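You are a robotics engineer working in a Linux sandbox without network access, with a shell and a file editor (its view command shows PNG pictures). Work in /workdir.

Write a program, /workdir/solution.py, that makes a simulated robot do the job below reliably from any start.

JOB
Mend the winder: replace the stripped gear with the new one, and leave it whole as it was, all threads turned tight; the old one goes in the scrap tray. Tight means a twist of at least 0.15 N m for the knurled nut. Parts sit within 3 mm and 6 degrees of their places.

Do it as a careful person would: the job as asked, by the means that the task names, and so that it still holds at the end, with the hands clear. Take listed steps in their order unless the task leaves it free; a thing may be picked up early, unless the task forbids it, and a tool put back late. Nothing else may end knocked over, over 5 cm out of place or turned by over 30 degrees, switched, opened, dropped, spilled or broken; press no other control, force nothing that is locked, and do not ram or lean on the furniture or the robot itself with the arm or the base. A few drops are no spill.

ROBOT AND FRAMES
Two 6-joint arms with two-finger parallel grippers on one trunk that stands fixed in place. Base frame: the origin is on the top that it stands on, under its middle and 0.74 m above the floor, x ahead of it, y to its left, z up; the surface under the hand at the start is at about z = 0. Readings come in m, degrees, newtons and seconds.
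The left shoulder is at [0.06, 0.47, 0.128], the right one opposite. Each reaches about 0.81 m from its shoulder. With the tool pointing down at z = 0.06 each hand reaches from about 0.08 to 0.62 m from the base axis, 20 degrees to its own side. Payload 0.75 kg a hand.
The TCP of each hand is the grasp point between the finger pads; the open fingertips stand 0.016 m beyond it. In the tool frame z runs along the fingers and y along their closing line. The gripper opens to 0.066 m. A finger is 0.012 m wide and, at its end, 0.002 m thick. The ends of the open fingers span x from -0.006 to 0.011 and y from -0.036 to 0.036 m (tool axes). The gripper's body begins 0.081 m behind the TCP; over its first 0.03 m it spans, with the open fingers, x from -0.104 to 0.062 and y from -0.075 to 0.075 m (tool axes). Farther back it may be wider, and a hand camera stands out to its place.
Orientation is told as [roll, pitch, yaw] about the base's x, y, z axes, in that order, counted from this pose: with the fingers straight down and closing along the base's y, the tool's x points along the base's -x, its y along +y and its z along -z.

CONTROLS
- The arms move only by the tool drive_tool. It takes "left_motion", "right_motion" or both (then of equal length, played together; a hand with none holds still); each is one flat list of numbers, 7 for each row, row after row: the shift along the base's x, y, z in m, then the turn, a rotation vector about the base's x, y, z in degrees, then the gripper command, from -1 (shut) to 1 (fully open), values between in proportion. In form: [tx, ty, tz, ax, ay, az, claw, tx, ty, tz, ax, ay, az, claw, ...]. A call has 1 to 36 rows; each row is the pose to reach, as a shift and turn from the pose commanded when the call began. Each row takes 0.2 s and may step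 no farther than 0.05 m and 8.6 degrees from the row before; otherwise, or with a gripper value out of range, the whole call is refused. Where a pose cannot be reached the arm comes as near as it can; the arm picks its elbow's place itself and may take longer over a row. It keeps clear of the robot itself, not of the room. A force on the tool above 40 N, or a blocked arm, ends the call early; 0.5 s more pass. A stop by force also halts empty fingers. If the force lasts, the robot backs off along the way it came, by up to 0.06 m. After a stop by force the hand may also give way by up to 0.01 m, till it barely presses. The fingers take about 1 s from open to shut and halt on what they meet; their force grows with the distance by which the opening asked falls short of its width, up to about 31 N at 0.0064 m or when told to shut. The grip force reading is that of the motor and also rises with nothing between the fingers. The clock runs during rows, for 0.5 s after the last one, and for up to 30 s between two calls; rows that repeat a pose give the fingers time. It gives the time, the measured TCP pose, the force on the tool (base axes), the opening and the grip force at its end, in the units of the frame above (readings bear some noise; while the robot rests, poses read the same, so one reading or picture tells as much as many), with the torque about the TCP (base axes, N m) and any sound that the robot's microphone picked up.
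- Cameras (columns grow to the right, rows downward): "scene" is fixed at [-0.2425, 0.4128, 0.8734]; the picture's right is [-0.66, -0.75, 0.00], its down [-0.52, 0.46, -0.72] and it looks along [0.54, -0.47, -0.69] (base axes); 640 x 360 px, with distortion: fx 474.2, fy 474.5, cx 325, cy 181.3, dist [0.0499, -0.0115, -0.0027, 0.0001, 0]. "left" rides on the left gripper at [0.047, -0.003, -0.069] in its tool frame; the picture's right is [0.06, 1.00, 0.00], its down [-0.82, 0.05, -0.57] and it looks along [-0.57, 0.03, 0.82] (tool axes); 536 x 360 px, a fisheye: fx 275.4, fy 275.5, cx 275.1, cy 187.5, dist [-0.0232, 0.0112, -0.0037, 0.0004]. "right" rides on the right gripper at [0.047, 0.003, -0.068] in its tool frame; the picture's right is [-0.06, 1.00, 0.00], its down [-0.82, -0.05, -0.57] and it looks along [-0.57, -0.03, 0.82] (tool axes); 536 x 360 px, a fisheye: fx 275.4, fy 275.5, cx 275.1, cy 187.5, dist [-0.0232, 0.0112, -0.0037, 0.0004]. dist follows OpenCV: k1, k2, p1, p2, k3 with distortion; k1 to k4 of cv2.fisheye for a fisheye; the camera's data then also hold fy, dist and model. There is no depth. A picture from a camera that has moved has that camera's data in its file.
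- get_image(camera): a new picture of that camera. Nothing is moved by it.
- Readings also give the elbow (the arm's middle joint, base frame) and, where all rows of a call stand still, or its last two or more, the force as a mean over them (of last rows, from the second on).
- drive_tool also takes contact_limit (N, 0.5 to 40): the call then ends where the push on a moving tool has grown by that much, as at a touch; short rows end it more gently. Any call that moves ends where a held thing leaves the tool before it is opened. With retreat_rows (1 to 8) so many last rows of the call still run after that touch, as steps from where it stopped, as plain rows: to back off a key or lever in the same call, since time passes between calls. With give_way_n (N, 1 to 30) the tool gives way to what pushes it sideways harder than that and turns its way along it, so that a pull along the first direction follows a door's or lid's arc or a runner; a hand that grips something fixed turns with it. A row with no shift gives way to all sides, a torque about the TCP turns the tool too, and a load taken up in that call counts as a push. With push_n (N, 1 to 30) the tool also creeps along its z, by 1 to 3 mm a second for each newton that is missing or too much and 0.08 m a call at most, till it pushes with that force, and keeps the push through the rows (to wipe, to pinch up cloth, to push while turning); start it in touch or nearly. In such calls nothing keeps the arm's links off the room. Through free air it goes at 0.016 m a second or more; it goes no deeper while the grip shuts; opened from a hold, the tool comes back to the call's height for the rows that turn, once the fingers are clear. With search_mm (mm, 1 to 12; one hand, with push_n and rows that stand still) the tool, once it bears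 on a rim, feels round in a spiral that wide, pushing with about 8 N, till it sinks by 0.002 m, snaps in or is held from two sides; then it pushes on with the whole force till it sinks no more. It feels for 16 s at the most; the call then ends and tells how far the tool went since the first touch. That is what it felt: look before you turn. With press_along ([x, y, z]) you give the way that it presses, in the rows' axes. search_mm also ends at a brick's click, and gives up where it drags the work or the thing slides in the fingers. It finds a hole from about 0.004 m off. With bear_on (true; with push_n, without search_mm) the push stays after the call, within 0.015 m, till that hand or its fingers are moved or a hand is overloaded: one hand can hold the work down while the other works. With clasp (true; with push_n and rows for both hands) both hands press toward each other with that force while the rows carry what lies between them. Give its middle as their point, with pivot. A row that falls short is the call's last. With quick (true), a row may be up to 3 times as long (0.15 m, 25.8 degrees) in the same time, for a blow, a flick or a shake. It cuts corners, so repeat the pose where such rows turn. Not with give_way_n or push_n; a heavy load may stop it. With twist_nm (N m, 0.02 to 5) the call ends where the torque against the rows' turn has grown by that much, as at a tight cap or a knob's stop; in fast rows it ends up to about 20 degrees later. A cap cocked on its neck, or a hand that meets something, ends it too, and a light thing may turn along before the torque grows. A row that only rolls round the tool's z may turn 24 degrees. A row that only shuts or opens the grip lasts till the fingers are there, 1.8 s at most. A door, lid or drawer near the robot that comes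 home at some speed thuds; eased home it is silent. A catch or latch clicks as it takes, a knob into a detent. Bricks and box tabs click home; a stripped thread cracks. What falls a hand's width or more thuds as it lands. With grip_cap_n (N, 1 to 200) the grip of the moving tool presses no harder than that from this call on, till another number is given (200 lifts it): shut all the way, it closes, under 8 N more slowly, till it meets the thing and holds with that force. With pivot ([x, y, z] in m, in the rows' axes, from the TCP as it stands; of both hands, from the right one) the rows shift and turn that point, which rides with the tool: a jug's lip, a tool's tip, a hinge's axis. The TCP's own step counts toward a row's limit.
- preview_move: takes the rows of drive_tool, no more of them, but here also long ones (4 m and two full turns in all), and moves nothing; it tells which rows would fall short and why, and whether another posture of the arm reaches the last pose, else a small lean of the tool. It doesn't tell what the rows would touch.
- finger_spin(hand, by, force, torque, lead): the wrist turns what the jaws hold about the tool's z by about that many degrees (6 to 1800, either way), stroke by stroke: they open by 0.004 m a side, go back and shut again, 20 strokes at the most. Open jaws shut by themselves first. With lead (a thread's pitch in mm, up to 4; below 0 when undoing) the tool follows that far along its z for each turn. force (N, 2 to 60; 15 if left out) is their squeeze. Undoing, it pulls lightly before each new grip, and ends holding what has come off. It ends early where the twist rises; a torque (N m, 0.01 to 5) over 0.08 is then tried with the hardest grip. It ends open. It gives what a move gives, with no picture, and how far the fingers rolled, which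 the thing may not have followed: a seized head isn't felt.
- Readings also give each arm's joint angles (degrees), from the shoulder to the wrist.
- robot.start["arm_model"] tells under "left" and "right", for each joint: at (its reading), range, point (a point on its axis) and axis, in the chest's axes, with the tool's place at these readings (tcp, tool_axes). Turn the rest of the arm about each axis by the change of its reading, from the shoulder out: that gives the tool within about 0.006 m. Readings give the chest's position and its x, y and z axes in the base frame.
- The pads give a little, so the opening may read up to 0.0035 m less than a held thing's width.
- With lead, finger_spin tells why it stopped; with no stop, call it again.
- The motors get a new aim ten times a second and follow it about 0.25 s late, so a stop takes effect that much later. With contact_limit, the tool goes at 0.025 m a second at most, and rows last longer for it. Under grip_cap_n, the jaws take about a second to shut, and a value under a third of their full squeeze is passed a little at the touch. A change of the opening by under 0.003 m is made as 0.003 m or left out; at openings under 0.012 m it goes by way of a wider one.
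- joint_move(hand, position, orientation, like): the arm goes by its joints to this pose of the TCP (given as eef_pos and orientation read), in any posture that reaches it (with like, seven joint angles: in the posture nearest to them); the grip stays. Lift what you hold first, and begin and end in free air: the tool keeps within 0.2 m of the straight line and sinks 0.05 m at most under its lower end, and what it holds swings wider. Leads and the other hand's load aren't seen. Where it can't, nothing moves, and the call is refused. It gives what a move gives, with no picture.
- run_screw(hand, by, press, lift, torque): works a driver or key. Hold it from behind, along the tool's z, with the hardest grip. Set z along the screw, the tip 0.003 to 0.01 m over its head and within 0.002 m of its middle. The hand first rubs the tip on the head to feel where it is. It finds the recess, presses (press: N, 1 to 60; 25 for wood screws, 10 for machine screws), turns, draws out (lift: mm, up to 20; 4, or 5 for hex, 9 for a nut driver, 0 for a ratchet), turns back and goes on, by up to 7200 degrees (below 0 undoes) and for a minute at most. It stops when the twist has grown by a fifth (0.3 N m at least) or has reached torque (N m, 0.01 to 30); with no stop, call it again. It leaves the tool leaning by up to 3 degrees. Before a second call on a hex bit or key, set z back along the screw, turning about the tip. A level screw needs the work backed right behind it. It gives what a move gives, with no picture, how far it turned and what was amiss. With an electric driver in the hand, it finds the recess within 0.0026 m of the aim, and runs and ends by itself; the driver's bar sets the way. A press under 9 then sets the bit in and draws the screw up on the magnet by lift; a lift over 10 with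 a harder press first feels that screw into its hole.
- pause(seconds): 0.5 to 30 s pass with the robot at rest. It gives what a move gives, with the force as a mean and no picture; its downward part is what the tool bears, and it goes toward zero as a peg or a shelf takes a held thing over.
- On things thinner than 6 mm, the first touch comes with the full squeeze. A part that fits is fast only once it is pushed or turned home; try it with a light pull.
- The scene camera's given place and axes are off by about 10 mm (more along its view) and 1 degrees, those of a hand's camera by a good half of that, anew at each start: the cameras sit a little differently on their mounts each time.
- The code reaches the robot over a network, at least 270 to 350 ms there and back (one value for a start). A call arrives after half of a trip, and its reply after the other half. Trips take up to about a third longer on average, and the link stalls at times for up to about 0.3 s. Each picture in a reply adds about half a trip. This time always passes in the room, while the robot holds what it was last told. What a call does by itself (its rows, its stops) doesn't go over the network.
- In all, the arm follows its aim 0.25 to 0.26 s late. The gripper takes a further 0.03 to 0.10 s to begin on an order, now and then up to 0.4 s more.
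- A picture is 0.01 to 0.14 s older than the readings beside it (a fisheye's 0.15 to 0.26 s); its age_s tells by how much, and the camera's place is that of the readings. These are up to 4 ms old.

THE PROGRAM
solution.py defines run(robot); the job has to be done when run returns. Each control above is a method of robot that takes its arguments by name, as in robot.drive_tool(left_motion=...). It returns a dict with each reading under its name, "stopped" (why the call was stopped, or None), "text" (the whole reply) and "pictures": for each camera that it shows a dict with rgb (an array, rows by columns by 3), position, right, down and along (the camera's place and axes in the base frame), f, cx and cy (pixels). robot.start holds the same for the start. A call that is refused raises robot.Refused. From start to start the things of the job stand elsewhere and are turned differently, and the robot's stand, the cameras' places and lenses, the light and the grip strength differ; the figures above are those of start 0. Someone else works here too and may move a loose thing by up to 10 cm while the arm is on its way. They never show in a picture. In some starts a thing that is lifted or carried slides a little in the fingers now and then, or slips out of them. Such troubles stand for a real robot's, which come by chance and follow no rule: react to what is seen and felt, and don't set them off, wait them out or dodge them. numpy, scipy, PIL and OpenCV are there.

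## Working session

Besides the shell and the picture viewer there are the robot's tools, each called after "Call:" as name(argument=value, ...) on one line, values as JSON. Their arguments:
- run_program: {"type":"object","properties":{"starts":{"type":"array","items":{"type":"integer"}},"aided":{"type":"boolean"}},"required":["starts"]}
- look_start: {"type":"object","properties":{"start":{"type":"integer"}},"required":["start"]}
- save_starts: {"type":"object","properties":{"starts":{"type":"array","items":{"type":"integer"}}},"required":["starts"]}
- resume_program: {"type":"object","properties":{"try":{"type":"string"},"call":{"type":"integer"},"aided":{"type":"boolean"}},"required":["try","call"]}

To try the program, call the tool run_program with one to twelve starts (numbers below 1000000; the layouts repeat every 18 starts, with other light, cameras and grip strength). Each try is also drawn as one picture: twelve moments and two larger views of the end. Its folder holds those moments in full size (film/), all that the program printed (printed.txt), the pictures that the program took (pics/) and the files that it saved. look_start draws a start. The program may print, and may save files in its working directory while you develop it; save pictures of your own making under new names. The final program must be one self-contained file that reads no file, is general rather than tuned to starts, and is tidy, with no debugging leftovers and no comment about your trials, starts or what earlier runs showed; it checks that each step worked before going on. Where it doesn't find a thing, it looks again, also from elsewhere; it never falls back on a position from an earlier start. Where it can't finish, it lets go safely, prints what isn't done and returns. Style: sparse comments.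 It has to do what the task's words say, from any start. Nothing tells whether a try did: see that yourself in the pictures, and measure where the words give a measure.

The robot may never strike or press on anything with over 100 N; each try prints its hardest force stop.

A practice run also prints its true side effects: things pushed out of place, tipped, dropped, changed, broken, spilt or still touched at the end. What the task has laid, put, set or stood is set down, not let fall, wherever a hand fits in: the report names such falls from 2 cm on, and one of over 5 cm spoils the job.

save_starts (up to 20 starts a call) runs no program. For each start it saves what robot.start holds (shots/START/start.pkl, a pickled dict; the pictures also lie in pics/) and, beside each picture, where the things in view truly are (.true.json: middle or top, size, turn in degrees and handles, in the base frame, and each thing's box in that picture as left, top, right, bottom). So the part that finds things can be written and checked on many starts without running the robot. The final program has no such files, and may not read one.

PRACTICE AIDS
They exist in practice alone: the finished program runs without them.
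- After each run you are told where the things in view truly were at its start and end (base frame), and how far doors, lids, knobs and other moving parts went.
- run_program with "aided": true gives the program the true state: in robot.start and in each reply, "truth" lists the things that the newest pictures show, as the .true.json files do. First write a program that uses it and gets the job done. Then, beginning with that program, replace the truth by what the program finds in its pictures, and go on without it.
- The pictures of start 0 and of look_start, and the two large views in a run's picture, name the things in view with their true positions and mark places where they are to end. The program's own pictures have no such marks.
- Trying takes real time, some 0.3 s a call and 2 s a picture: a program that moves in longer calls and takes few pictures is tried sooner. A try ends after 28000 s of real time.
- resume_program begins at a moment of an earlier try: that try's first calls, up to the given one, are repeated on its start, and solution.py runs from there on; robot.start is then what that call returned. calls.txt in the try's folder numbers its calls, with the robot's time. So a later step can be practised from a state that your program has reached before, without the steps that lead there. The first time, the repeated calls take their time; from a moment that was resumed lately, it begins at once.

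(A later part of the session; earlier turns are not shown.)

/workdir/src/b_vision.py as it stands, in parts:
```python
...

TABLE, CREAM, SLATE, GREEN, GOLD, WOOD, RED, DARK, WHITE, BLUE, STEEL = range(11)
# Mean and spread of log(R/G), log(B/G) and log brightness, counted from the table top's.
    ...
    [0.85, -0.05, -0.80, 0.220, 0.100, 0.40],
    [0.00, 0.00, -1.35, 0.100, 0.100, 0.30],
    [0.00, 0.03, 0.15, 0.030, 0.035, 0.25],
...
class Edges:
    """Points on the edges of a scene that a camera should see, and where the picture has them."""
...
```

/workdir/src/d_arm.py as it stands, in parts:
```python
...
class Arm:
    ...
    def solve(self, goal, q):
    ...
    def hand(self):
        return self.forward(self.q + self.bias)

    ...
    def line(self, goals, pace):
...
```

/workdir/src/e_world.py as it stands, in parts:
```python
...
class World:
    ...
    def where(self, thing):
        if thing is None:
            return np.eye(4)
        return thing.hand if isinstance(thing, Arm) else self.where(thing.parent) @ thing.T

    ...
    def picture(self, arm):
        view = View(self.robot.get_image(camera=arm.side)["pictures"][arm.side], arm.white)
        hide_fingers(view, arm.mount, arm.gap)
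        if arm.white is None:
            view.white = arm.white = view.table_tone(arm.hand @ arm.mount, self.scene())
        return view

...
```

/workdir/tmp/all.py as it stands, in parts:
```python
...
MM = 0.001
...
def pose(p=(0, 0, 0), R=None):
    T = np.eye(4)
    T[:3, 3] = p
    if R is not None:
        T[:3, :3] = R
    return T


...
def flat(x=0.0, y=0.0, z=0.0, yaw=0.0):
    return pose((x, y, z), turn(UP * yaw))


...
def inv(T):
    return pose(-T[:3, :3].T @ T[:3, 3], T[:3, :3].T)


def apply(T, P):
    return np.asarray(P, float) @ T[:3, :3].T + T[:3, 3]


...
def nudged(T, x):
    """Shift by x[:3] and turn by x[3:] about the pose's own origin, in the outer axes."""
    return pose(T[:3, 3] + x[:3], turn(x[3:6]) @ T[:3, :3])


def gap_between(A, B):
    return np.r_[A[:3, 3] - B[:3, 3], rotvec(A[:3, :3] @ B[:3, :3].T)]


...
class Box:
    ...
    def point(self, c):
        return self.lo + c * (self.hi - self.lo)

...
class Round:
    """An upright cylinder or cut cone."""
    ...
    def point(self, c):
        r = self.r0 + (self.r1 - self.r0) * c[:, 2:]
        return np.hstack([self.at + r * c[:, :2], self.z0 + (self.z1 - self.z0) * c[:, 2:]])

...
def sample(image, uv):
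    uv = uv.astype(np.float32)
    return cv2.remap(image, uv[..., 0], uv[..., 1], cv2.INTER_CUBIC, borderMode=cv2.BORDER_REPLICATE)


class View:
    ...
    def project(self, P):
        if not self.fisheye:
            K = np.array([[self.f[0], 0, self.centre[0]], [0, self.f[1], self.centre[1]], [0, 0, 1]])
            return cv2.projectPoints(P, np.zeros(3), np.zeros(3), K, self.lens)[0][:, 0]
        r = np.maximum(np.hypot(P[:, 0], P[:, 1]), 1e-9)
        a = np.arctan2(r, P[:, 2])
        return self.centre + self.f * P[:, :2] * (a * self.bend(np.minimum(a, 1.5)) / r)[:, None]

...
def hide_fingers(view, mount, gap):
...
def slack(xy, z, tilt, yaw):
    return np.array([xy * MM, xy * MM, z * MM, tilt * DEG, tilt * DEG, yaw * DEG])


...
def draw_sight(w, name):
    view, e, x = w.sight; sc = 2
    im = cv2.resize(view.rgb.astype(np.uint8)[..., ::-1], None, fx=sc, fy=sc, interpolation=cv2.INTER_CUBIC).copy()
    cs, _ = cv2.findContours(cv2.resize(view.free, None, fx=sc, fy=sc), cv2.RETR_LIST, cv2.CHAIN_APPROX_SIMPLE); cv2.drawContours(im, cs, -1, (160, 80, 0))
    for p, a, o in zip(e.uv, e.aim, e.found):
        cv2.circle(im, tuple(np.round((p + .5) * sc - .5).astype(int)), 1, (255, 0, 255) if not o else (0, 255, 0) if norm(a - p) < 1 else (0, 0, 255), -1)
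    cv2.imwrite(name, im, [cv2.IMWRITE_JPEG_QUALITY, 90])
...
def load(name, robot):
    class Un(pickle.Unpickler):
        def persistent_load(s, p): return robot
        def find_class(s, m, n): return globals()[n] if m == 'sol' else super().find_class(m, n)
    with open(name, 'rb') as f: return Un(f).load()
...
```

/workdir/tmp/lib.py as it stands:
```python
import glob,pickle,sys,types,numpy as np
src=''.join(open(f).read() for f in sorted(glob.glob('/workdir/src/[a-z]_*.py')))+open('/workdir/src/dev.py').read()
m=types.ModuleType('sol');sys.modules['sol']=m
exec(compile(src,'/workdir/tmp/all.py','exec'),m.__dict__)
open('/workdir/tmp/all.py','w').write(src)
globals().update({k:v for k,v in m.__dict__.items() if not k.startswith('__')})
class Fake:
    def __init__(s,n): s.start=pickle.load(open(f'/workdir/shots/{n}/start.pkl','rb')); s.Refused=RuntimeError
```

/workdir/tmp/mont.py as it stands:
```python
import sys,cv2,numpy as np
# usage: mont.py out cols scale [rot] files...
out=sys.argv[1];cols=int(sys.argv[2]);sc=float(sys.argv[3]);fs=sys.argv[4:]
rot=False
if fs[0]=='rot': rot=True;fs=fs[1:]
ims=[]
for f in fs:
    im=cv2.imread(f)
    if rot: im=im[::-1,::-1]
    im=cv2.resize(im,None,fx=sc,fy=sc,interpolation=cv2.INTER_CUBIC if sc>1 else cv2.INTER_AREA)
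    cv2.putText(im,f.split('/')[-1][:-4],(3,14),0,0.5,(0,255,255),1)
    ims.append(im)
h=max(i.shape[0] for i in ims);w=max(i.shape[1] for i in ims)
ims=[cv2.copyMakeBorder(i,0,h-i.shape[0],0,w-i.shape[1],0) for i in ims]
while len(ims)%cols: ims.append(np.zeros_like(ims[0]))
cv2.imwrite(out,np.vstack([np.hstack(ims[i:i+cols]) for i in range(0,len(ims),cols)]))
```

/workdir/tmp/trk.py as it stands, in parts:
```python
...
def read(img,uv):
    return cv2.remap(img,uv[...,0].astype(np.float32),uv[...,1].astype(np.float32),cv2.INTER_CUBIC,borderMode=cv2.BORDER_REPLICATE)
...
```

View /workdir/tmp/a.png

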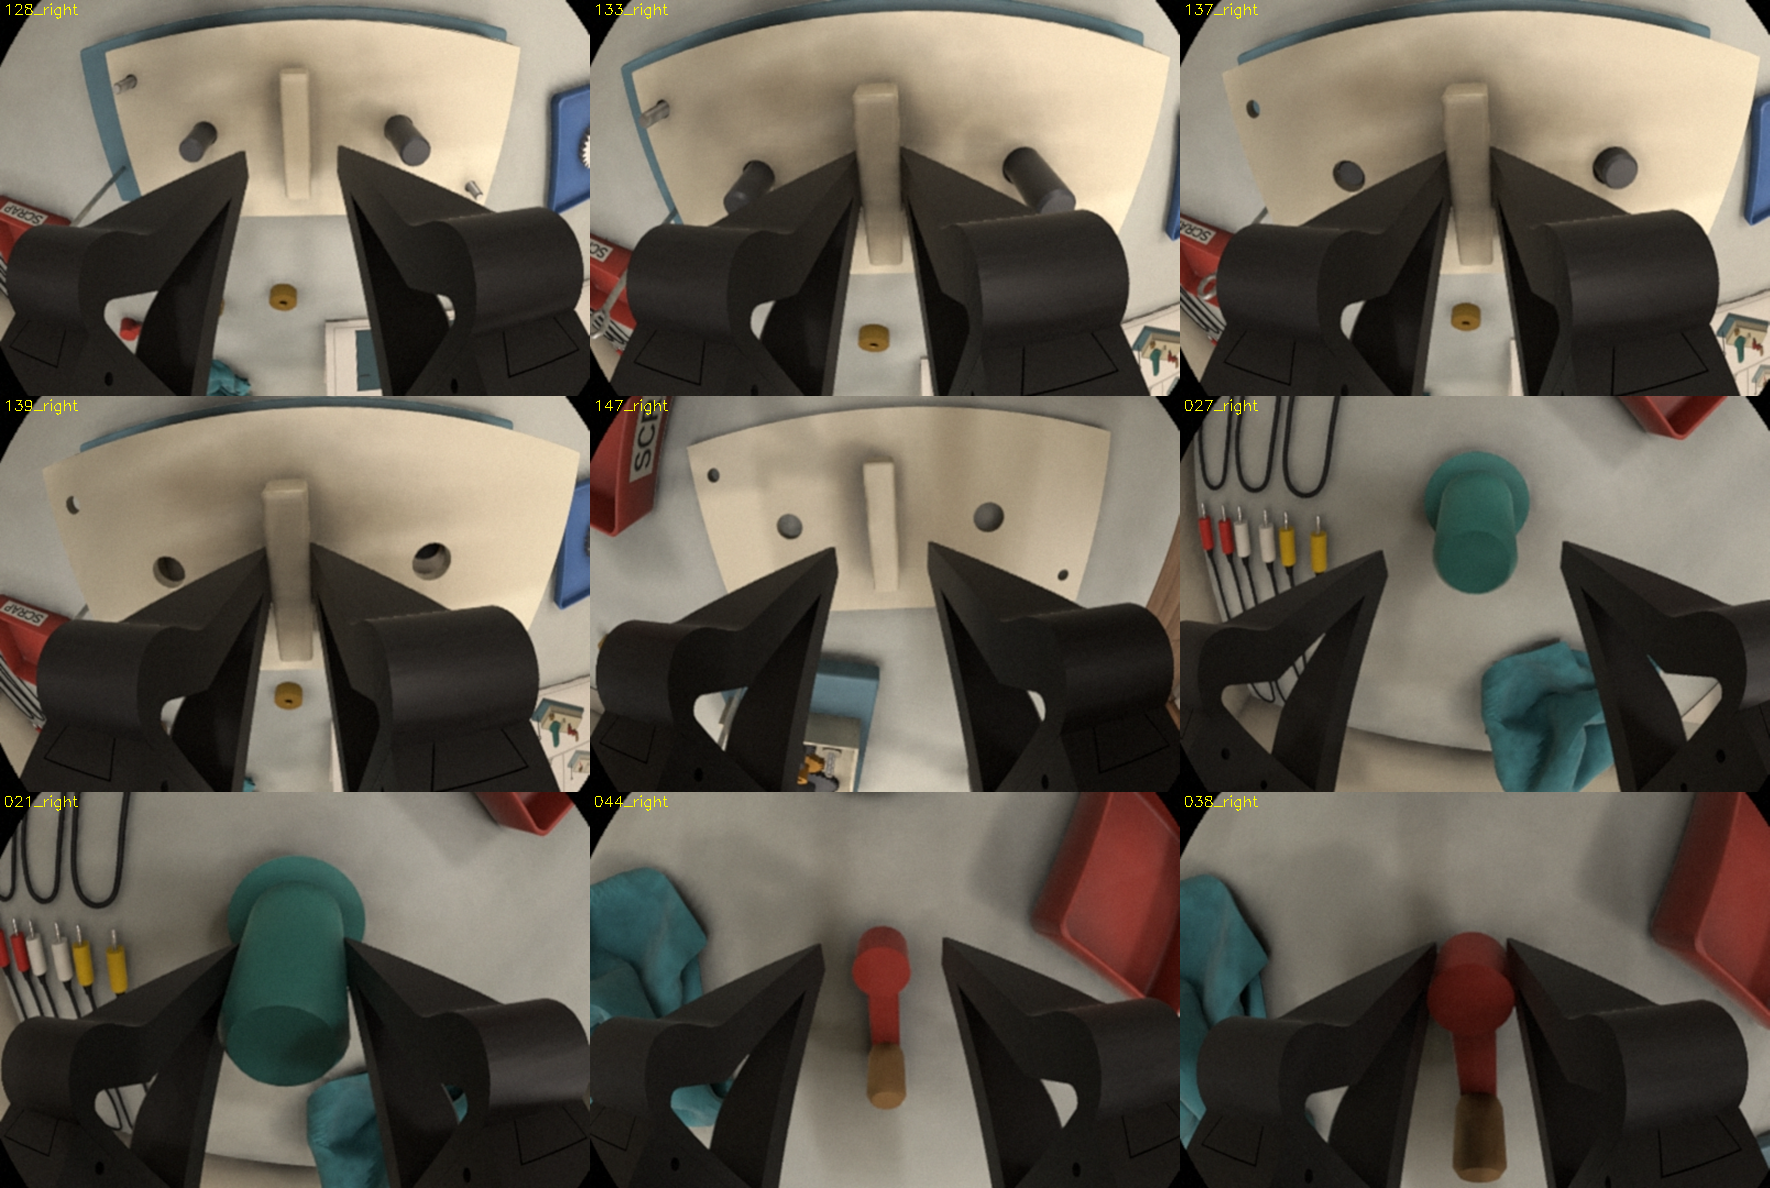

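```bash
cd /workdir && cat > tmp/t4.py <<'E'
from lib import *
log=load('runs/012_start64/log.pkl',None)
for n,name,k,r in log:
    if n in (24,25):
        m=np.array(k['right_motion']).reshape(-1,7); print(n,len(m)); print(m[:, :6]*[1000,1000,1000,1,1,1]); print(r['text'])
print(log[2][3].keys()); print({k:(v if k!='rgb' else 0) for k,v in log[2][3]['pictures']['right'].items()})
E
PYTHONPATH=$PYTHONPATH:tmp python tmp/t4.py; ls runs/012_start64/film; for s in 28 46; do grep -E "stroke|knurled" runs/012_start$s/printed.txt | grep -v "0.007\]" | cut -c1-125 | awk '/stroke/{printf "%s %s %s | ", $3,$(NF-6),$(NF-5)} /true/{printf "[%s %s] ", $6,$7}'; echo; done
```

```text
24 6
[[ 1.22  3.29 24.58  1.94 -0.74  0.31]
 [ 2.2   2.85 31.59  1.89 -1.06  0.44]
 [ 2.2   2.74 38.57  1.94 -1.09  0.51]
 [ 2.35  2.58 45.55  1.98 -1.17  0.58]
 [ 2.35  2.58 45.55  1.98 -1.17  0.58]
 [ 2.35  2.58 45.55  1.98 -1.17  0.58]]
clock: 37.7
left_eef_pos: [0.2997, 0.4701, 0.3244]
left_orientation: [-0.1, 1.1, -0.4]
left_wrist_force: [0.1, 0.2, 0.4]
left_mean force: [0.1, -0.24, -0.11]
left_ft_torque: [0.01, -0.03, 0.05]
left_finger_gap: 0.066
left_grasp_force: 0.0
left_joint angles: [-0.1, -19.0, 0.0, 90.9, 0.1, 109.2, -0.5]
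left_elbow: [0.0192, 0.4699, 0.4311]
right_eef_pos: [0.228, 0.0039, 0.1069]
right_orientation: [-2.3, -1.9, 83.7]
right_wrist_force: [-0.5, -0.1, -1.9]
right_mean force: [0.0, -0.44, -1.67]
right_ft_torque: [0.03, 0.02, -0.02]
right_finger_gap: 0.0227
right_grasp_force: 33.1
right_joint angles: [71.2, 29.5, 0.0, 70.8, -1.9, 77.5, -12.1]
right_elbow: [0.1241, -0.281, 0.36]
right joints allow a turn about the tool's z of: [180.0, -160.0]
chest position: [0.0, -0.0, 0.1282]
chest axes: [[1.0, 0.0, 0.0], [0.0, 1.0, 0.0], [0.0, 0.0, 1.0]]
heard: pop
25 16
[[  -0.45   -1.75   40.03   -0.34    0.12   -0.49]
 [  20.69  -37.36   34.17   -3.09    0.15    0.37]
 [  41.79  -70.72   33.32   -5.29   -0.01    1.3 ]
 [  62.38 -105.06   32.63   -7.74   -0.01    2.21]
 [  83.37 -138.61   32.1    -9.98   -0.13    3.13]
 [ 104.31 -172.25   31.72  -12.23   -0.23    4.04]
 [ 125.2  -205.97   31.51  -14.5    -0.31    4.95]
 [ 146.   -239.73   31.46  -16.79   -0.36    5.87]
 [ 167.47 -272.91   31.49  -18.92   -0.62    6.81]
 [ 188.7  -306.4    22.47  -21.9     0.54    7.94]
 [ 212.79 -338.38   27.06  -23.74   -0.18    8.73]
 [ 209.51 -339.67  -16.44  -23.95    0.58    8.56]
 [ 209.61 -339.02  -55.68  -23.8     0.62    8.77]
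 [ 209.6  -338.34  -94.99  -23.62    0.68    8.96]
 [ 209.6  -338.34  -94.99  -23.62    0.68    8.96]
 [ 209.6  -338.34  -94.99  -23.62    0.68    8.96]]
clock: 41.4
left_eef_pos: [0.2997, 0.4702, 0.3244]
left_orientation: [-0.1, 1.1, -0.4]
left_wrist_force: [-0.1, -0.5, -0.5]
left_mean force: [0.32, 0.07, 0.29]
left_ft_torque: [0.01, -0.02, 0.03]
left_finger_gap: 0.066
left_grasp_force: 0.0
left_joint angles: [-0.1, -19.0, 0.0, 90.9, 0.1, 109.2, -0.5]
left_elbow: [0.0192, 0.4699, 0.4311]
right_eef_pos: [0.4404, -0.3299, 0.0309]
right_orientation: [-2.5, 19.0, 93.1]
right_wrist_force: [0.6, 0.7, 1.2]
right_mean force: [0.21, -0.27, 0.63]
right_ft_torque: [0.05, 0.02, -0.01]
right_finger_gap: 0.0
right_grasp_force: 26.6
right_joint angles: [29.1, 22.4, 0.0, 100.5, -20.2, 64.8, -54.5]
right_elbow: [0.208, -0.388, 0.383]
right joints allow a turn about the tool's z of: [230.0, -120.0]
chest position: [0.0, -0.0, 0.1282]
chest axes: [[1.0, 0.0, 0.0], [0.0, 1.0, 0.0], [0.0, 0.0, 1.0]]
stopped in row 16 (right hand): the held thing left the tool; the commanded pose is now the measured one
dict_keys(['stopped', 'text', 'taken', 'truth', 'pictures'])
{'position': array([ 0.21, -0.12,  0.28]), 'right': array([-0.97,  0.23, -0.01]), 'down': array([0.19, 0.79, 0.58]), 'along': array([ 0.14,  0.56, -0.82]), 'f': 275.4, 'cx': 275.1, 'cy': 187.5, 'fy': 275.5, 'dist': array([-0.02,  0.01, -0.  ,  0.  ]), 'model': 'fisheye', 'age_s': 0.191, 'rgb': 0}
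00_0s.png
01_21s.png
02_41s.png
03_58s.png
04_81s.png
05_107s.png
06_125s.png
07_152s.png
08_187s.png
09_240s.png
10_282s.png
11_327s.png
0.6 gap 24.0 | 0.6 -10.3] gap | 0.6 -9.1] gap | 0.7 ] gap | 0.6 -7.8] gap | [0.056] -100.0] [0.06] 55.0] 0.4 -10.8] gap | [0.056] -100.0] [0.061] 11.0] 1.0 -1.8] gap | [0.056] -100.0] [0.063] -27.0] 1.3 gap 24.8 | [0.056] -100.0] [0.063] -69.0] 2.3 -2.2] gap | [0.056] -100.0] [0.064] -112.0] 2.2 -2.6] gap | [0.056] -100.0] [0.063] -152.0] [0.056] -100.0] [0.084] -151.0] [0.056] -100.0] 0.9 gap 24.3 | 2.8 24.3 sq | -0.1 gap 24.8 | -1.1 gap 24.3 | 0.7 24.5 sq | [0.06] 53.0] -0.9 24.8 sq | [0.061] 13.0] 0.2 24.0 sq | [0.062] -29.0] -0.3 24.8 sq | [0.063] -68.0] 1.1 24.8 sq | [0.064] -109.0] 0.8 24.0 sq | [0.063] -150.0] [0.082] -149.0] 
1.1 -12.2] gap | 0.9 -12.3] gap | 1.1 ] gap | 1.2 gap 24.1 | 1.0 gap 24.3 | [0.056] -99.0] [0.06] 59.0] 0.7 gap 24.5 | [0.056] -99.0] [0.061] 13.0] 2.1 gap 24.1 | [0.056] -99.0] [0.063] -27.0] 2.8 gap 24.7 | [0.056] -99.0] [0.063] -68.0] 3.5 gap 24.3 | [0.056] -99.0] [0.063] -109.0] [0.056] -99.0] [0.084] -109.0] [0.056] -99.0] 0.8 24.5 sq | -0.0 24.5 sq | -0.1 24.8 sq | -3.2 24.3 sq | -2.5 24.7 sq | [0.06] 53.0] -4.0 24.7 sq | [0.061] 10.0] -4.7 24.3 sq | [0.063] -30.0] -1.8 24.7 sq | [0.064] -70.0] -1.8 24.8 sq | [0.064] -108.0] -1.2 24.1 sq | [0.064] -149.0] [0.083] -149.0] 
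```

View /workdir/tmp/lay.png

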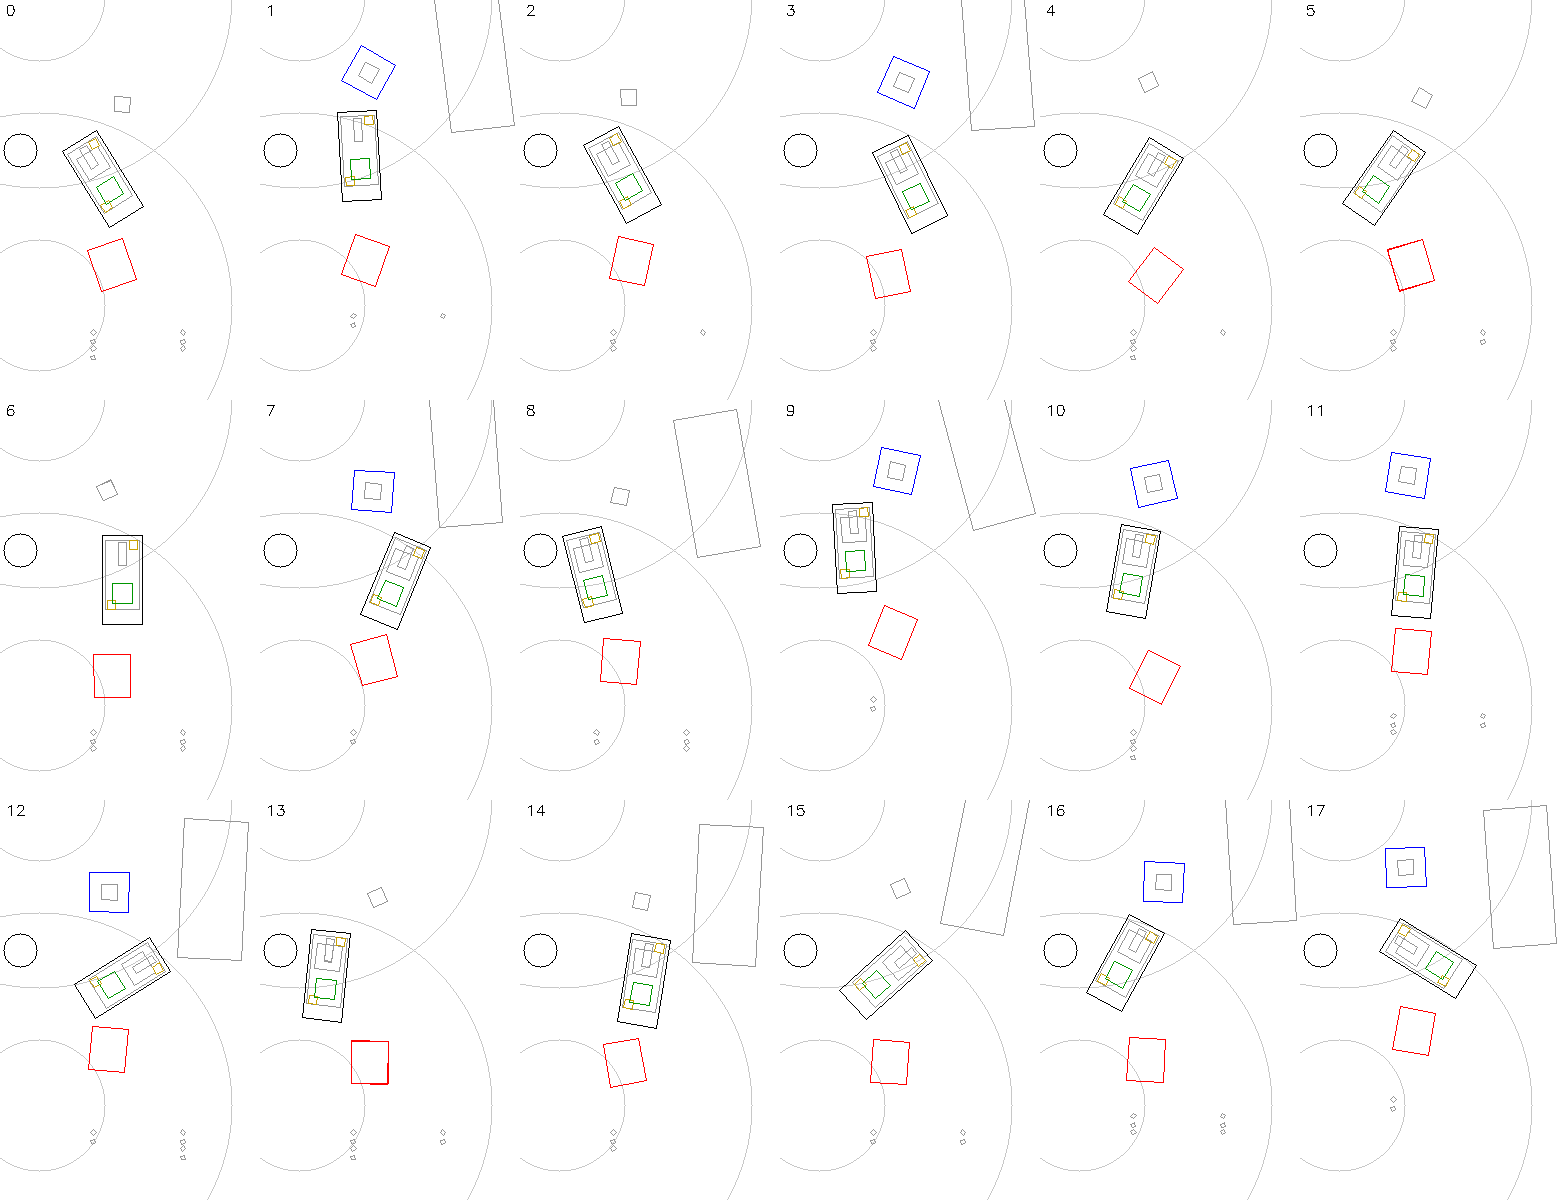

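```bash
cd /workdir && cat tmp/lay.py; python - <<'E'
import pickle
s=pickle.load(open('/workdir/shots/10/start.pkl','rb'))
print(s['arm_model']['right'])
E
python tmp/mont.py tmp/a.png 3 0.93 shots/{0,1,3,4,7,9,12,14,17}/pics/000_scene.png
```

```text
import json,glob,cv2,numpy as np
def things_of(s):
    things={}
    for f in glob.glob(f'/workdir/shots/{s}/pics/*.true.json'):
        j=json.load(open(f))
        j=j if isinstance(j,list) else j.get('things',j)
        for t in j:
            if 'centre' in t and 'yaw' in t and 'size' in t: things[(t['name'],tuple(t['centre']))]=t
    return list(things.values())
if __name__=='__main__':
  ims=[]
  for s in range(18):
    im=np.full((400,260,3),255,np.uint8)
    def px(p): return (int(20+p[0]*330),int(150-p[1]*330))
    for c in ((0.06,-0.47),(0.06,0.47)):
        cv2.circle(im,px(c),int(0.585*330),(200,200,200)); cv2.circle(im,px(c),int(0.2*330),(200,200,200))
    cv2.circle(im,px((0,0)),17,(0,0,0))
    for t in things_of(s)+things_of(s+18):
        a=np.radians(t['yaw']);R=np.array([[np.cos(a),-np.sin(a)],[np.sin(a),np.cos(a)]])
        P=np.array([[1,1],[1,-1],[-1,-1],[-1,1]])*np.array(t['size'][:2])/2@R.T+t['centre'][:2]
        col={'yarn winder':(0,0,0),'scrap tray':(0,0,255),'blue spares tray':(255,0,0),'winding cone':(0,150,0),'knurled nut':(0,160,200)}.get(t['name'],(150,150,150))
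        cv2.polylines(im,[np.array([px(p) for p in P])],True,col)
    cv2.putText(im,str(s),(5,15),0,0.5,(0,0,0))
    ims.append(im)
    if s==10:
        for t in things_of(s): print(t['name'],t['centre'],t['size'],t['yaw'])
  cv2.imwrite('tmp/a.png',np.vstack([np.hstack(ims[i:i+6]) for i in (0,6,12)]))
{'at': [5.57, -21.02, 0.0, 103.73, -0.1, 98.22, 5.52], 'range': [[-175.0, 175.0], [-104.0, 70.0], [0.0, 0.0], [2.0, 178.0], [-175.0, 175.0], [-105.0, 126.0], [-175.0, 175.0]], 'point': [[0.06, -0.47, -0.048], [0.06, -0.47, 0.0], [0.06, -0.47, 0.0], [0.0082, -0.475, 0.3014], [0.2057, -0.4558, 0.3268], [0.3044, -0.4462, 0.3395], [0.3027, -0.4465, 0.2348]], 'axis': [[0.0, 0.0, 1.0], [-0.097, 0.9953, 0.0], [0.0, 0.0, 0.0], [-0.097, 0.9953, 0.0], [0.9872, 0.0962, 0.127], [-0.0968, 0.9953, -0.0018], [-0.0159, -0.0033, -0.9999]], 'slides': [False, False, False, False, False, False, False], 'tcp': [0.3013, -0.4468, 0.1398], 'tool_axes': [[-0.9999, 0.0003, 0.0151], [0.0002, 1.0, -0.0033], [-0.0151, -0.0033, -0.9999]]}
```

View /workdir/tmp/a.png

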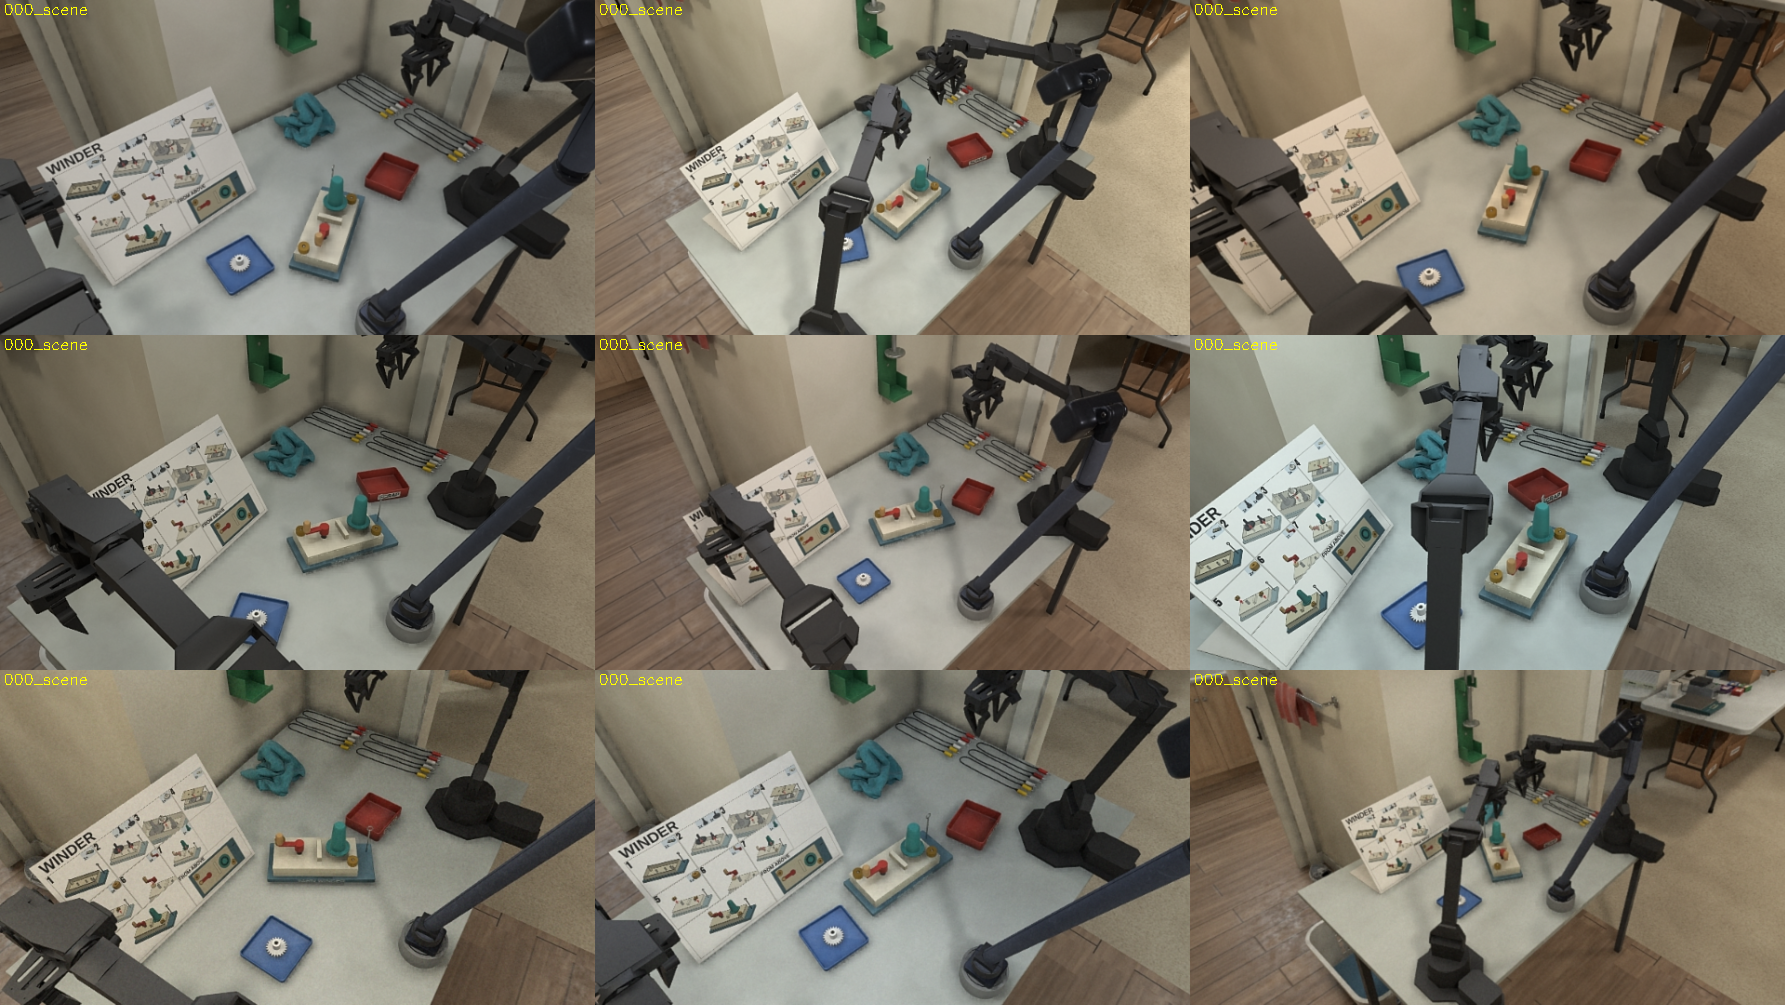

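```bash
cd /workdir && cat > tmp/views.py <<'E'
from lib import *
import os
def views(run):
    log={n:(name,k,r) for n,name,k,r in load(f'/workdir/runs/{run}/log.pkl',None)}
    out={}
    for n in sorted(log):
        f=f'/workdir/runs/{run}/c{n:03d}.pkl'
        if log[n][0]=='get_image' and os.path.exists(f):
            w=load(f,None); side=log[n][1]['camera']; a=getattr(w,side)
            v=View(log[n][2]['pictures'][side],a.white); hide_fingers(v,a.mount,a.gap)
            out[n]=(w,a,v,log[n][2].get('truth'))
    return out
def topview(v,cam,T,z,x0,x1,y0,y1,s=6):
    X,Y=np.meshgrid(np.arange(x0,x1,1/s),np.arange(y1,y0,-1/s))
    P=np.c_[X.ravel(),Y.ravel(),np.full(X.size,z)]*MM
    uv=v.project(apply(inv(cam)@T,P)).reshape(*X.shape,2)
    im=sample(v.rgb,uv).clip(0,255).astype(np.uint8)[...,::-1].copy()
    for x in range(int(np.ceil(x0/10))*10,int(x1),10): cv2.putText(im,str(x),(int((x-x0)*s)-8,16),0,.35,(255,255,0));cv2.line(im,(int((x-x0)*s),0),(int((x-x0)*s),6),(255,255,0))
    for y in range(int(np.ceil(y0/10))*10,int(y1),10): cv2.putText(im,str(y),(8,int((y1-y)*s)+4),0,.35,(255,255,0));cv2.line(im,(0,int((y1-y)*s)),(6,int((y1-y)*s)),(255,255,0))
    return im
E
cat > tmp/t4.py <<'E'
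from views import *
ims=[]
for run in ('012_start10','012_start28'):
    V=views(run); ks=sorted(V)[-8:]
    row=[]
    for k in (ks[1],ks[6]):
        w,a,v,_=V[k]; row.append(topview(v,a.hand@a.mount,w.winder.T,26,-100,65,-42,42,5.5))
        cam=a.hand@a.mount
        for nm,P in (('orange',[(3,15,26),(3,-15,26),(-10,0,26)]),('grey',[(-55,25,26),(-55,-25,26),(-35,0,26)]),('floor',[(10,35,18),(10,-35,18),(70,10,18)])):
            uv=v.project(apply(inv(cam)@w.winder.T,np.array(P)*MM)); print(nm,(sample(v.raw,uv[None])[0]-v.white).ravel())
    ims.append(np.hstack(row))
cv2.imwrite('tmp/a.png',np.vstack(ims))
E
PYTHONPATH=$PYTHONPATH:tmp python tmp/t4.py
```

```text
orange [ 0.36 -0.8  -0.57  0.35 -0.77 -0.81  0.35 -0.72 -0.68]
grey [ 0.07 -0.05 -1.26  0.01  0.05 -0.4   0.01  0.06 -0.79]
floor [ 0.06 -0.08 -0.04  0.07 -0.09 -0.38  0.05 -0.06 -0.33]
orange [ 0.33 -0.67 -0.69  0.33 -0.68 -0.63  0.34 -0.63 -0.71]
grey [ 0.01  0.07 -0.47  0.01  0.05 -0.66 -0.01  0.05 -0.77]
floor [ 0.04 -0.04  0.09  0.08 -0.13 -0.85  0.06 -0.07 -0.28]
orange [ 0.35 -0.8  -0.81  0.37 -0.83 -1.    0.35 -0.71 -0.96]
grey [ 0.04  0.02 -1.09  0.02  0.05 -0.64 -0.01  0.04 -0.96]
floor [ 0.05 -0.06 -0.13  0.07 -0.1  -0.68  0.06 -0.07 -0.42]
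orange [ 0.33 -0.64 -0.75  0.34 -0.71 -0.84  0.34 -0.63 -0.84]
grey [-0.    0.06 -0.55  0.1  -0.1  -1.62  0.03  0.07 -0.89]
floor [ 0.04 -0.05  0.04  0.09 -0.15 -0.95  0.06 -0.08 -0.35]
```

View /workdir/tmp/a.png

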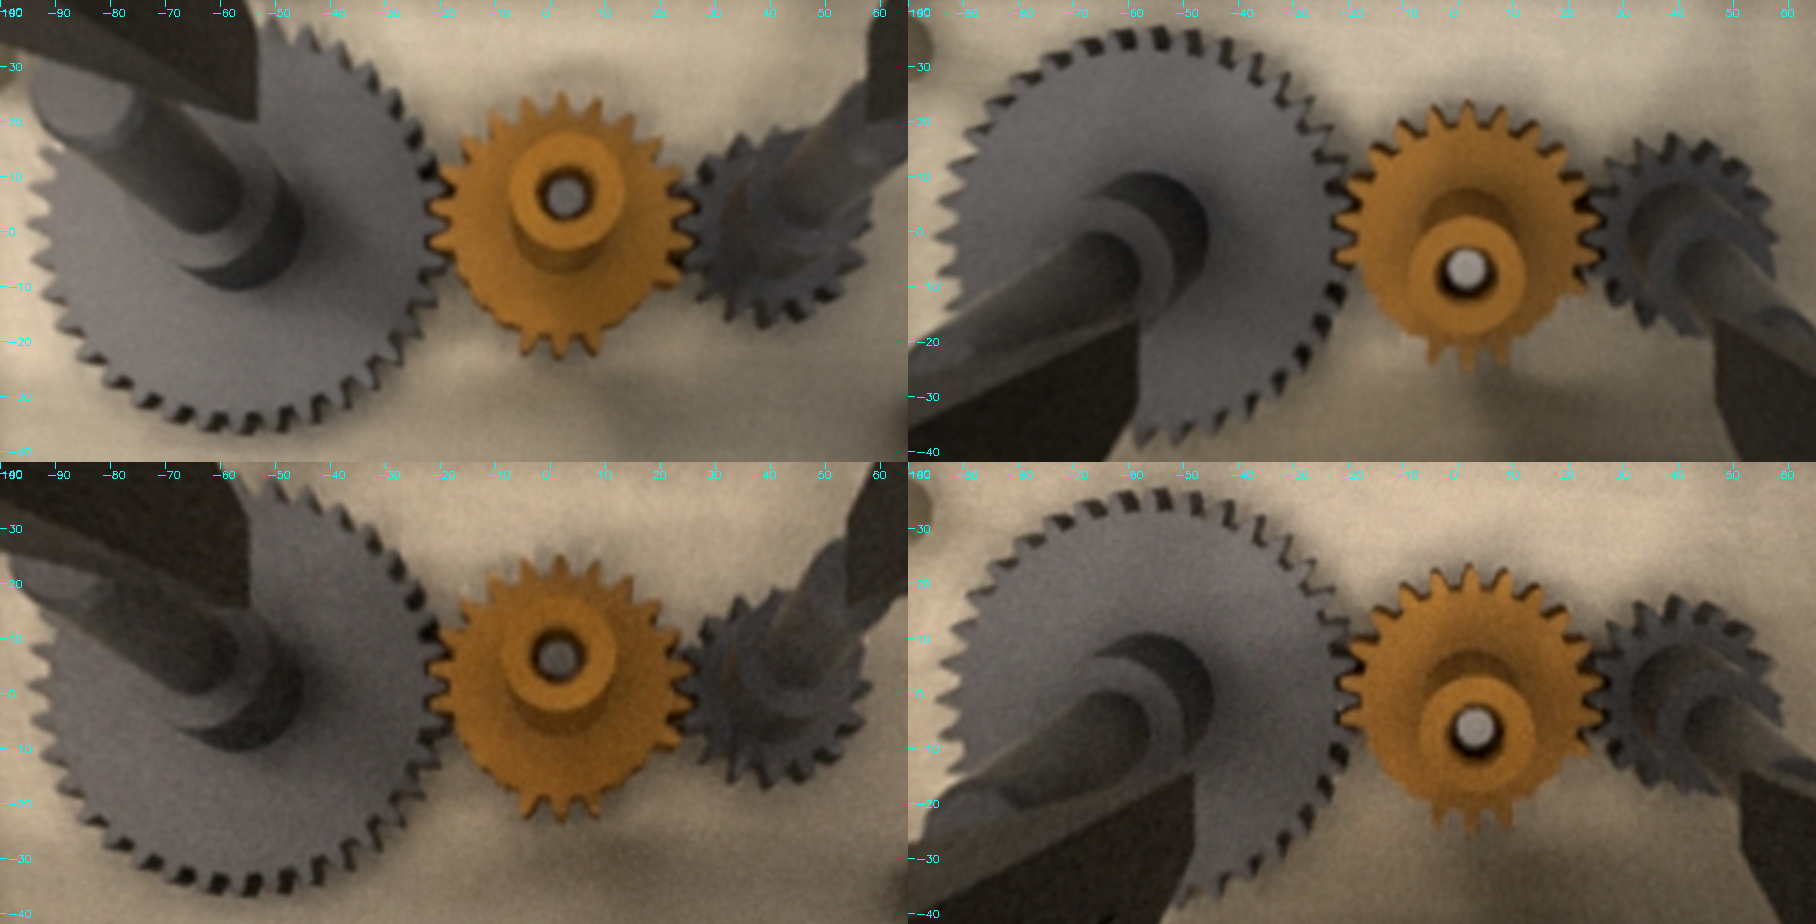

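```bash
cd /workdir && python - <<'E'
import re
s=open('src/b_vision.py').read()
s=s.replace("TABLE, CREAM, SLATE, GREEN, GOLD, WOOD, RED, DARK, WHITE, BLUE, STEEL = range(11)","TABLE, CREAM, SLATE, GREEN, GOLD, WOOD, RED, GREY, WHITE, BLUE, STEEL = range(11)\nDARK = GREY")
s=s.replace("[0.00, 0.00, -1.35, 0.100, 0.100, 0.30],","[0.01, 0.04, -1.00, 0.050, 0.060, 0.45],")
open('src/b_vision.py','w').write(s)
E
cat > tmp/bund.py <<'E'
from views import *
import sys
from scipy.sparse import lil_matrix
D0=dict(sl=134.3,sw=59.3,sz0=3.4,sz1=17.9,bx0=-120,bx1=90,by=51.5,bt=44,wt=3,pr=7,pt=44,str=3,stt=62,chr=10,cht=36,csr=6,cst=78,shr=9,sht=36,ssr=5,sst=70,gz=26,
  hr=9,ht=43,ix=3,pinr=3,pint=40,ct=5,rx0=4.4,rx1=15.2,ry=29.5,rt=21.5,nr=13,nh=14,n1x=77,n1y=-33,n2x=-105,n2y=33,
  kr=11.8,kh=21.8,ay=6.8,az0=15,az1=21.8,kx=-48.3,knr=8.7,kn0=21.8,kn1=51,fr=29.9,f0=0,f1=4,c0=20,c1=14,ch=94,cx=-55,spx=41)
def model(d,opened):
    g=type('D',(),d); t=g.wt
    body=[Box(SLATE,(-g.sl,-g.sw,g.sz0),(g.sl,g.sw,g.sz1))]
    body+=[Box(CREAM,(g.bx0,-g.by,10),(g.bx1,-g.by+t,g.bt)),Box(CREAM,(g.bx0,g.by-t,10),(g.bx1,g.by,g.bt)),Box(CREAM,(g.bx0,-g.by,10),(g.bx0+t,g.by,g.bt)),Box(CREAM,(g.bx1-t,-g.by,10),(g.bx1,g.by,g.bt)),
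        Box(CREAM,(g.bx0,-g.by,10),(g.bx1,g.by,g.sz1+.1),edges=False)]
    for x,y in ((g.n1x,g.n1y),(g.n2x,g.n2y)): body+=[Round(CREAM,x,y,10,g.pt,g.pr),Round(STEEL,x,y,g.pt,g.stt,g.str)]
    body+=[Round(GREY,g.cx,0,18,g.gz,36,edges=False),Round(GREY,g.cx,0,20,g.cht,g.chr),Round(GREY,g.cx,0,20,g.cst,g.csr),
        Round(GREY,g.spx,0,18,g.gz,16,edges=False),Round(GREY,g.spx,0,20,g.sht,g.shr),Round(GREY,g.spx,0,20,g.sst,g.ssr),
        Round(GOLD,g.ix,0,18,g.gz,22,edges=False),Round(GOLD,g.ix,0,20,g.ht,g.hr),Round(STEEL,g.ix,0,g.ht-1,g.ht+.1,g.pinr,edges=False)]
    nut=[Round(GOLD,0,0,0,g.nh,g.nr)]
    return [body,[Box(CREAM,(-105,-51.5,0),(105,51.5,g.ct)),Box(CREAM,(g.rx0,-g.ry,3),(g.rx1,g.ry,g.rt))],nut,nut,
        [Round(RED,0,0,0,g.kh,g.kr),Box(RED,(g.kx,-g.ay,g.az0),(0,g.ay,g.az1)),Round(WOOD,g.kx,0,g.kn0,g.kn1,g.knr)],
        [Round(GREEN,0,0,g.f0,g.f1,g.fr),Round(GREEN,0,0,g.f1,g.ch,g.c0,g.c1)]]
S=[]
for run in ('012_start10','012_start28','012_start46'):
    V=views(run); ks=sorted(V)
    for k in ks:
        w,a,v,tr=V[k]; parts=list(w.parts.values())
        if any(p.parent is a for p in parts[2:4]) : continue
        if k not in ks[:12]+ks[-16:]: continue
        S.append(dict(tag=f'{run[-2:]}_{k}',v=v,cam=a.hand@a.mount,T=[w.where(p) for p in parts],on=[p.parent is w.winder or p is w.winder for p in parts],tbl=[p.parent is None and p is not w.winder for p in parts]))
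print(len(S))
keys=list(D0); d=dict(D0)
def poses(s,x,d):
    T=[]
    for i in range(6):
        M=s['T'][i]
        if s['on'][i] and i in (2,3): M=s['T'][0]@pose(np.array([d['n1x'],d['n1y'],44+d['ct']] if i==2 else [d['n2x'],d['n2y'],44+d['ct']])*MM)
        T.append(M if i==0 else nudged(M,x[6*i:6*i+6]))
    return nudged(s['cam'],x[:6]),T
for s in S:
    s['x']=np.zeros(36); sp=[slack(3,3,2,2)]
    for i in range(1,6): sp.append((slack(.4,.02,.02,.2) if i<4 else slack(.3,2,.2,2)) if s['on'][i] else slack(3,3,3,3))
    s['sp']=np.concatenate(sp)
    if s['tbl'][5]: s['sp'][32:35]=1e-4; s['T'][5]=flat(*s['T'][5][:2,3])
def res(s,x,d,M):
    cam,T=poses(s,x,d); e=s['e']; P=np.zeros((len(e.rows),3))
    for i,j in s['ij']:
        k=(e.rows[:,0]==i)&(e.rows[:,1]==j); P[k]=apply(inv(cam)@T[i],M[i][j].point(e.rows[k,2:5]))
    return (((s['v'].project(P)-e.aim)*e.normal).sum(1))[e.found]
for reach in (8,6,4,3,2.5,2.5):
    M=model(d,True); Md=[model({**d,k:d[k]+.01},True) for k in keys]
    H=np.eye(len(keys))/3**2; g=np.array([(d[k]-D0[k]) for k in keys])/3**2
    for k in ('bx0','bx1','by','bt','ch','gz'): i=keys.index(k); H[i,i]+=1e4
    back=[]
    for s in S:
        cam,T=poses(s,s['x'],d); e=s['e']=Edges(s['v'],cam,list(zip(T,M)),range(6),reach)
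        s['ij']=sorted(set(map(tuple,e.rows[:,:2].astype(int))))
        r=res(s,s['x'],d,M); wt=1/(1+(r/(.25*reach))**2)
        A=np.array([(res(s,s['x'],{**d,k:d[k]+.01},m)-r)/.01 for k,m in zip(keys,Md)]).T
        B=np.array([(res(s,s['x']+1e-5*u,d,M)-r)/1e-5 for u in np.eye(36)]).T
        Hb=np.linalg.inv((B.T*wt)@B+np.diag(1/s['sp']**2)); gb=(B.T*wt)@r+s['x']/s['sp']**2; C=(A.T*wt)@B
        H+=(A.T*wt)@A-C@Hb@C.T; g+=(A.T*wt)@r-C@Hb@gb; back.append((Hb,gb,C)); s['r']=r
    st=-np.linalg.solve(H,g)
    for k,v in zip(keys,st): d[k]+=v
    for s,(Hb,gb,C) in zip(S,back): s['x']=s['x']-Hb@(gb+C.T@st)
    r=np.concatenate([s['r'] for s in S]); print(reach,len(r),np.median(abs(r)),flush=True)
sd=np.sqrt(np.diag(np.linalg.inv(H)))
print(' '.join('%s=%.1f(%.1f)'%(k,d[k],e) for k,e in zip(keys,sd)))
os.makedirs('tmp/b',exist_ok=True)
for s in S:
    w=type('W',(),{'sight':(s['v'],s['e'],0)}); draw_sight(w,'tmp/b/%s.jpg'%s['tag'])
    cam,T=poses(s,s['x'],d)
    if s['on'][5]: print(s['tag'],'cone',gap_between(inv(T[0])@T[5],np.eye(4))/U,'crank',gap_between(inv(T[0])@T[4],np.eye(4))/U)
E
time PYTHONPATH=$PYTHONPATH:tmp python tmp/bund.py
```

```text
84
8 27859 0.43811200931668626
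6 28273 0.3037550300359654
4 27981 0.22752718627457227
3 27831 0.19773942232130917
2.5 27510 0.1784840002656083
2.5 27453 0.16708238422870733
sl=134.4(0.1) sw=59.7(0.0) sz0=3.6(0.4) sz1=16.5(0.1) bx0=-120.0(0.0) bx1=90.0(0.0) by=51.5(0.0) bt=44.0(0.0) wt=2.6(0.0) pr=6.9(0.0) pt=45.5(0.1) str=3.0(0.0) stt=60.7(0.1) chr=11.8(0.0) cht=44.5(0.2) csr=6.7(0.0) cst=78.9(0.1) shr=9.5(0.1) sht=42.6(0.3) ssr=5.8(0.0) sst=69.6(0.1) gz=26.0(0.0) hr=9.0(0.0) ht=44.3(0.2) ix=2.9(0.1) pinr=3.0(3.0) pint=40.0(3.0) ct=4.7(0.1) rx0=4.5(0.2) rx1=15.2(0.2) ry=29.6(0.1) rt=20.5(0.3) nr=13.1(0.0) nh=13.6(0.1) n1x=77.0(0.1) n1y=-33.0(0.0) n2x=-105.8(0.1) n2y=33.0(0.0) kr=11.8(0.0) kh=22.3(0.2) ay=6.9(0.1) az0=15.7(2.3) az1=18.4(0.6) kx=-49.4(0.4) knr=8.7(0.1) kn0=20.9(0.4) kn1=50.7(0.3) fr=29.9(0.1) f0=20.2(0.3) f1=20.1(0.3) c0=19.7(0.1) c1=14.6(0.1) ch=94.0(0.0) cx=-55.0(0.1) spx=41.5(0.1)
10_3 cone [40.91  0.03 54.    0.02  0.    0.  ] crank [-55.05  -0.05  64.21  -0.     0.02  -0.08]
10_5 cone [40.98 -0.02 53.57  0.02  0.29 -0.  ] crank [-55.12  -0.02  63.49   0.    -0.     0.11]
10_7 cone [41.02 -0.01 53.91  0.06  0.19 -0.  ] crank [-55.13  -0.02  63.36  -0.03  -0.04  -0.17]
10_14 cone [41.15  0.3  53.85 -0.13  0.02 -0.  ] crank [-55.14  -0.22  63.35   0.04  -0.05   0.1 ]
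28_3 cone [40.89 -0.05 53.79 -0.03  0.06 -0.  ] crank [-55.06  -0.03  64.    -0.02   0.01  -0.06]
28_5 cone [41.    0.11 54.11  0.23  0.3  -0.  ] crank [-55.13   0.15  63.84  -0.01  -0.01  -0.02]
28_7 cone [41.04 -0.   54.02  0.03  0.24 -0.  ] crank [-55.1   -0.04  63.5   -0.02  -0.03  -0.34]
28_11 cone [41.21 -0.05 53.69  0.04  0.07  0.  ] crank [-55.11  -0.03  63.48  -0.01  -0.05  -0.35]
46_3 cone [40.96 -0.06 55.06 -0.13 -0.05 -0.  ] crank [-55.04  -0.08  64.59  -0.01   0.02   0.08]
46_5 cone [40.94  0.02 54.15  0.04  0.34  0.  ] crank [-55.09  -0.    63.68  -0.03  -0.     0.11]
46_7 cone [41.08  0.04 54.15 -0.01  0.19 -0.  ] crank [-55.13   0.    63.34   0.02  -0.06   0.35]
46_14 cone [41.14 -0.3  54.04 -0.04  0.01  0.  ] crank [-55.11   0.05  63.44   0.01  -0.05  -0.26]
real	0m28.202s
user	0m50.331s
sys	0m0.874s
```

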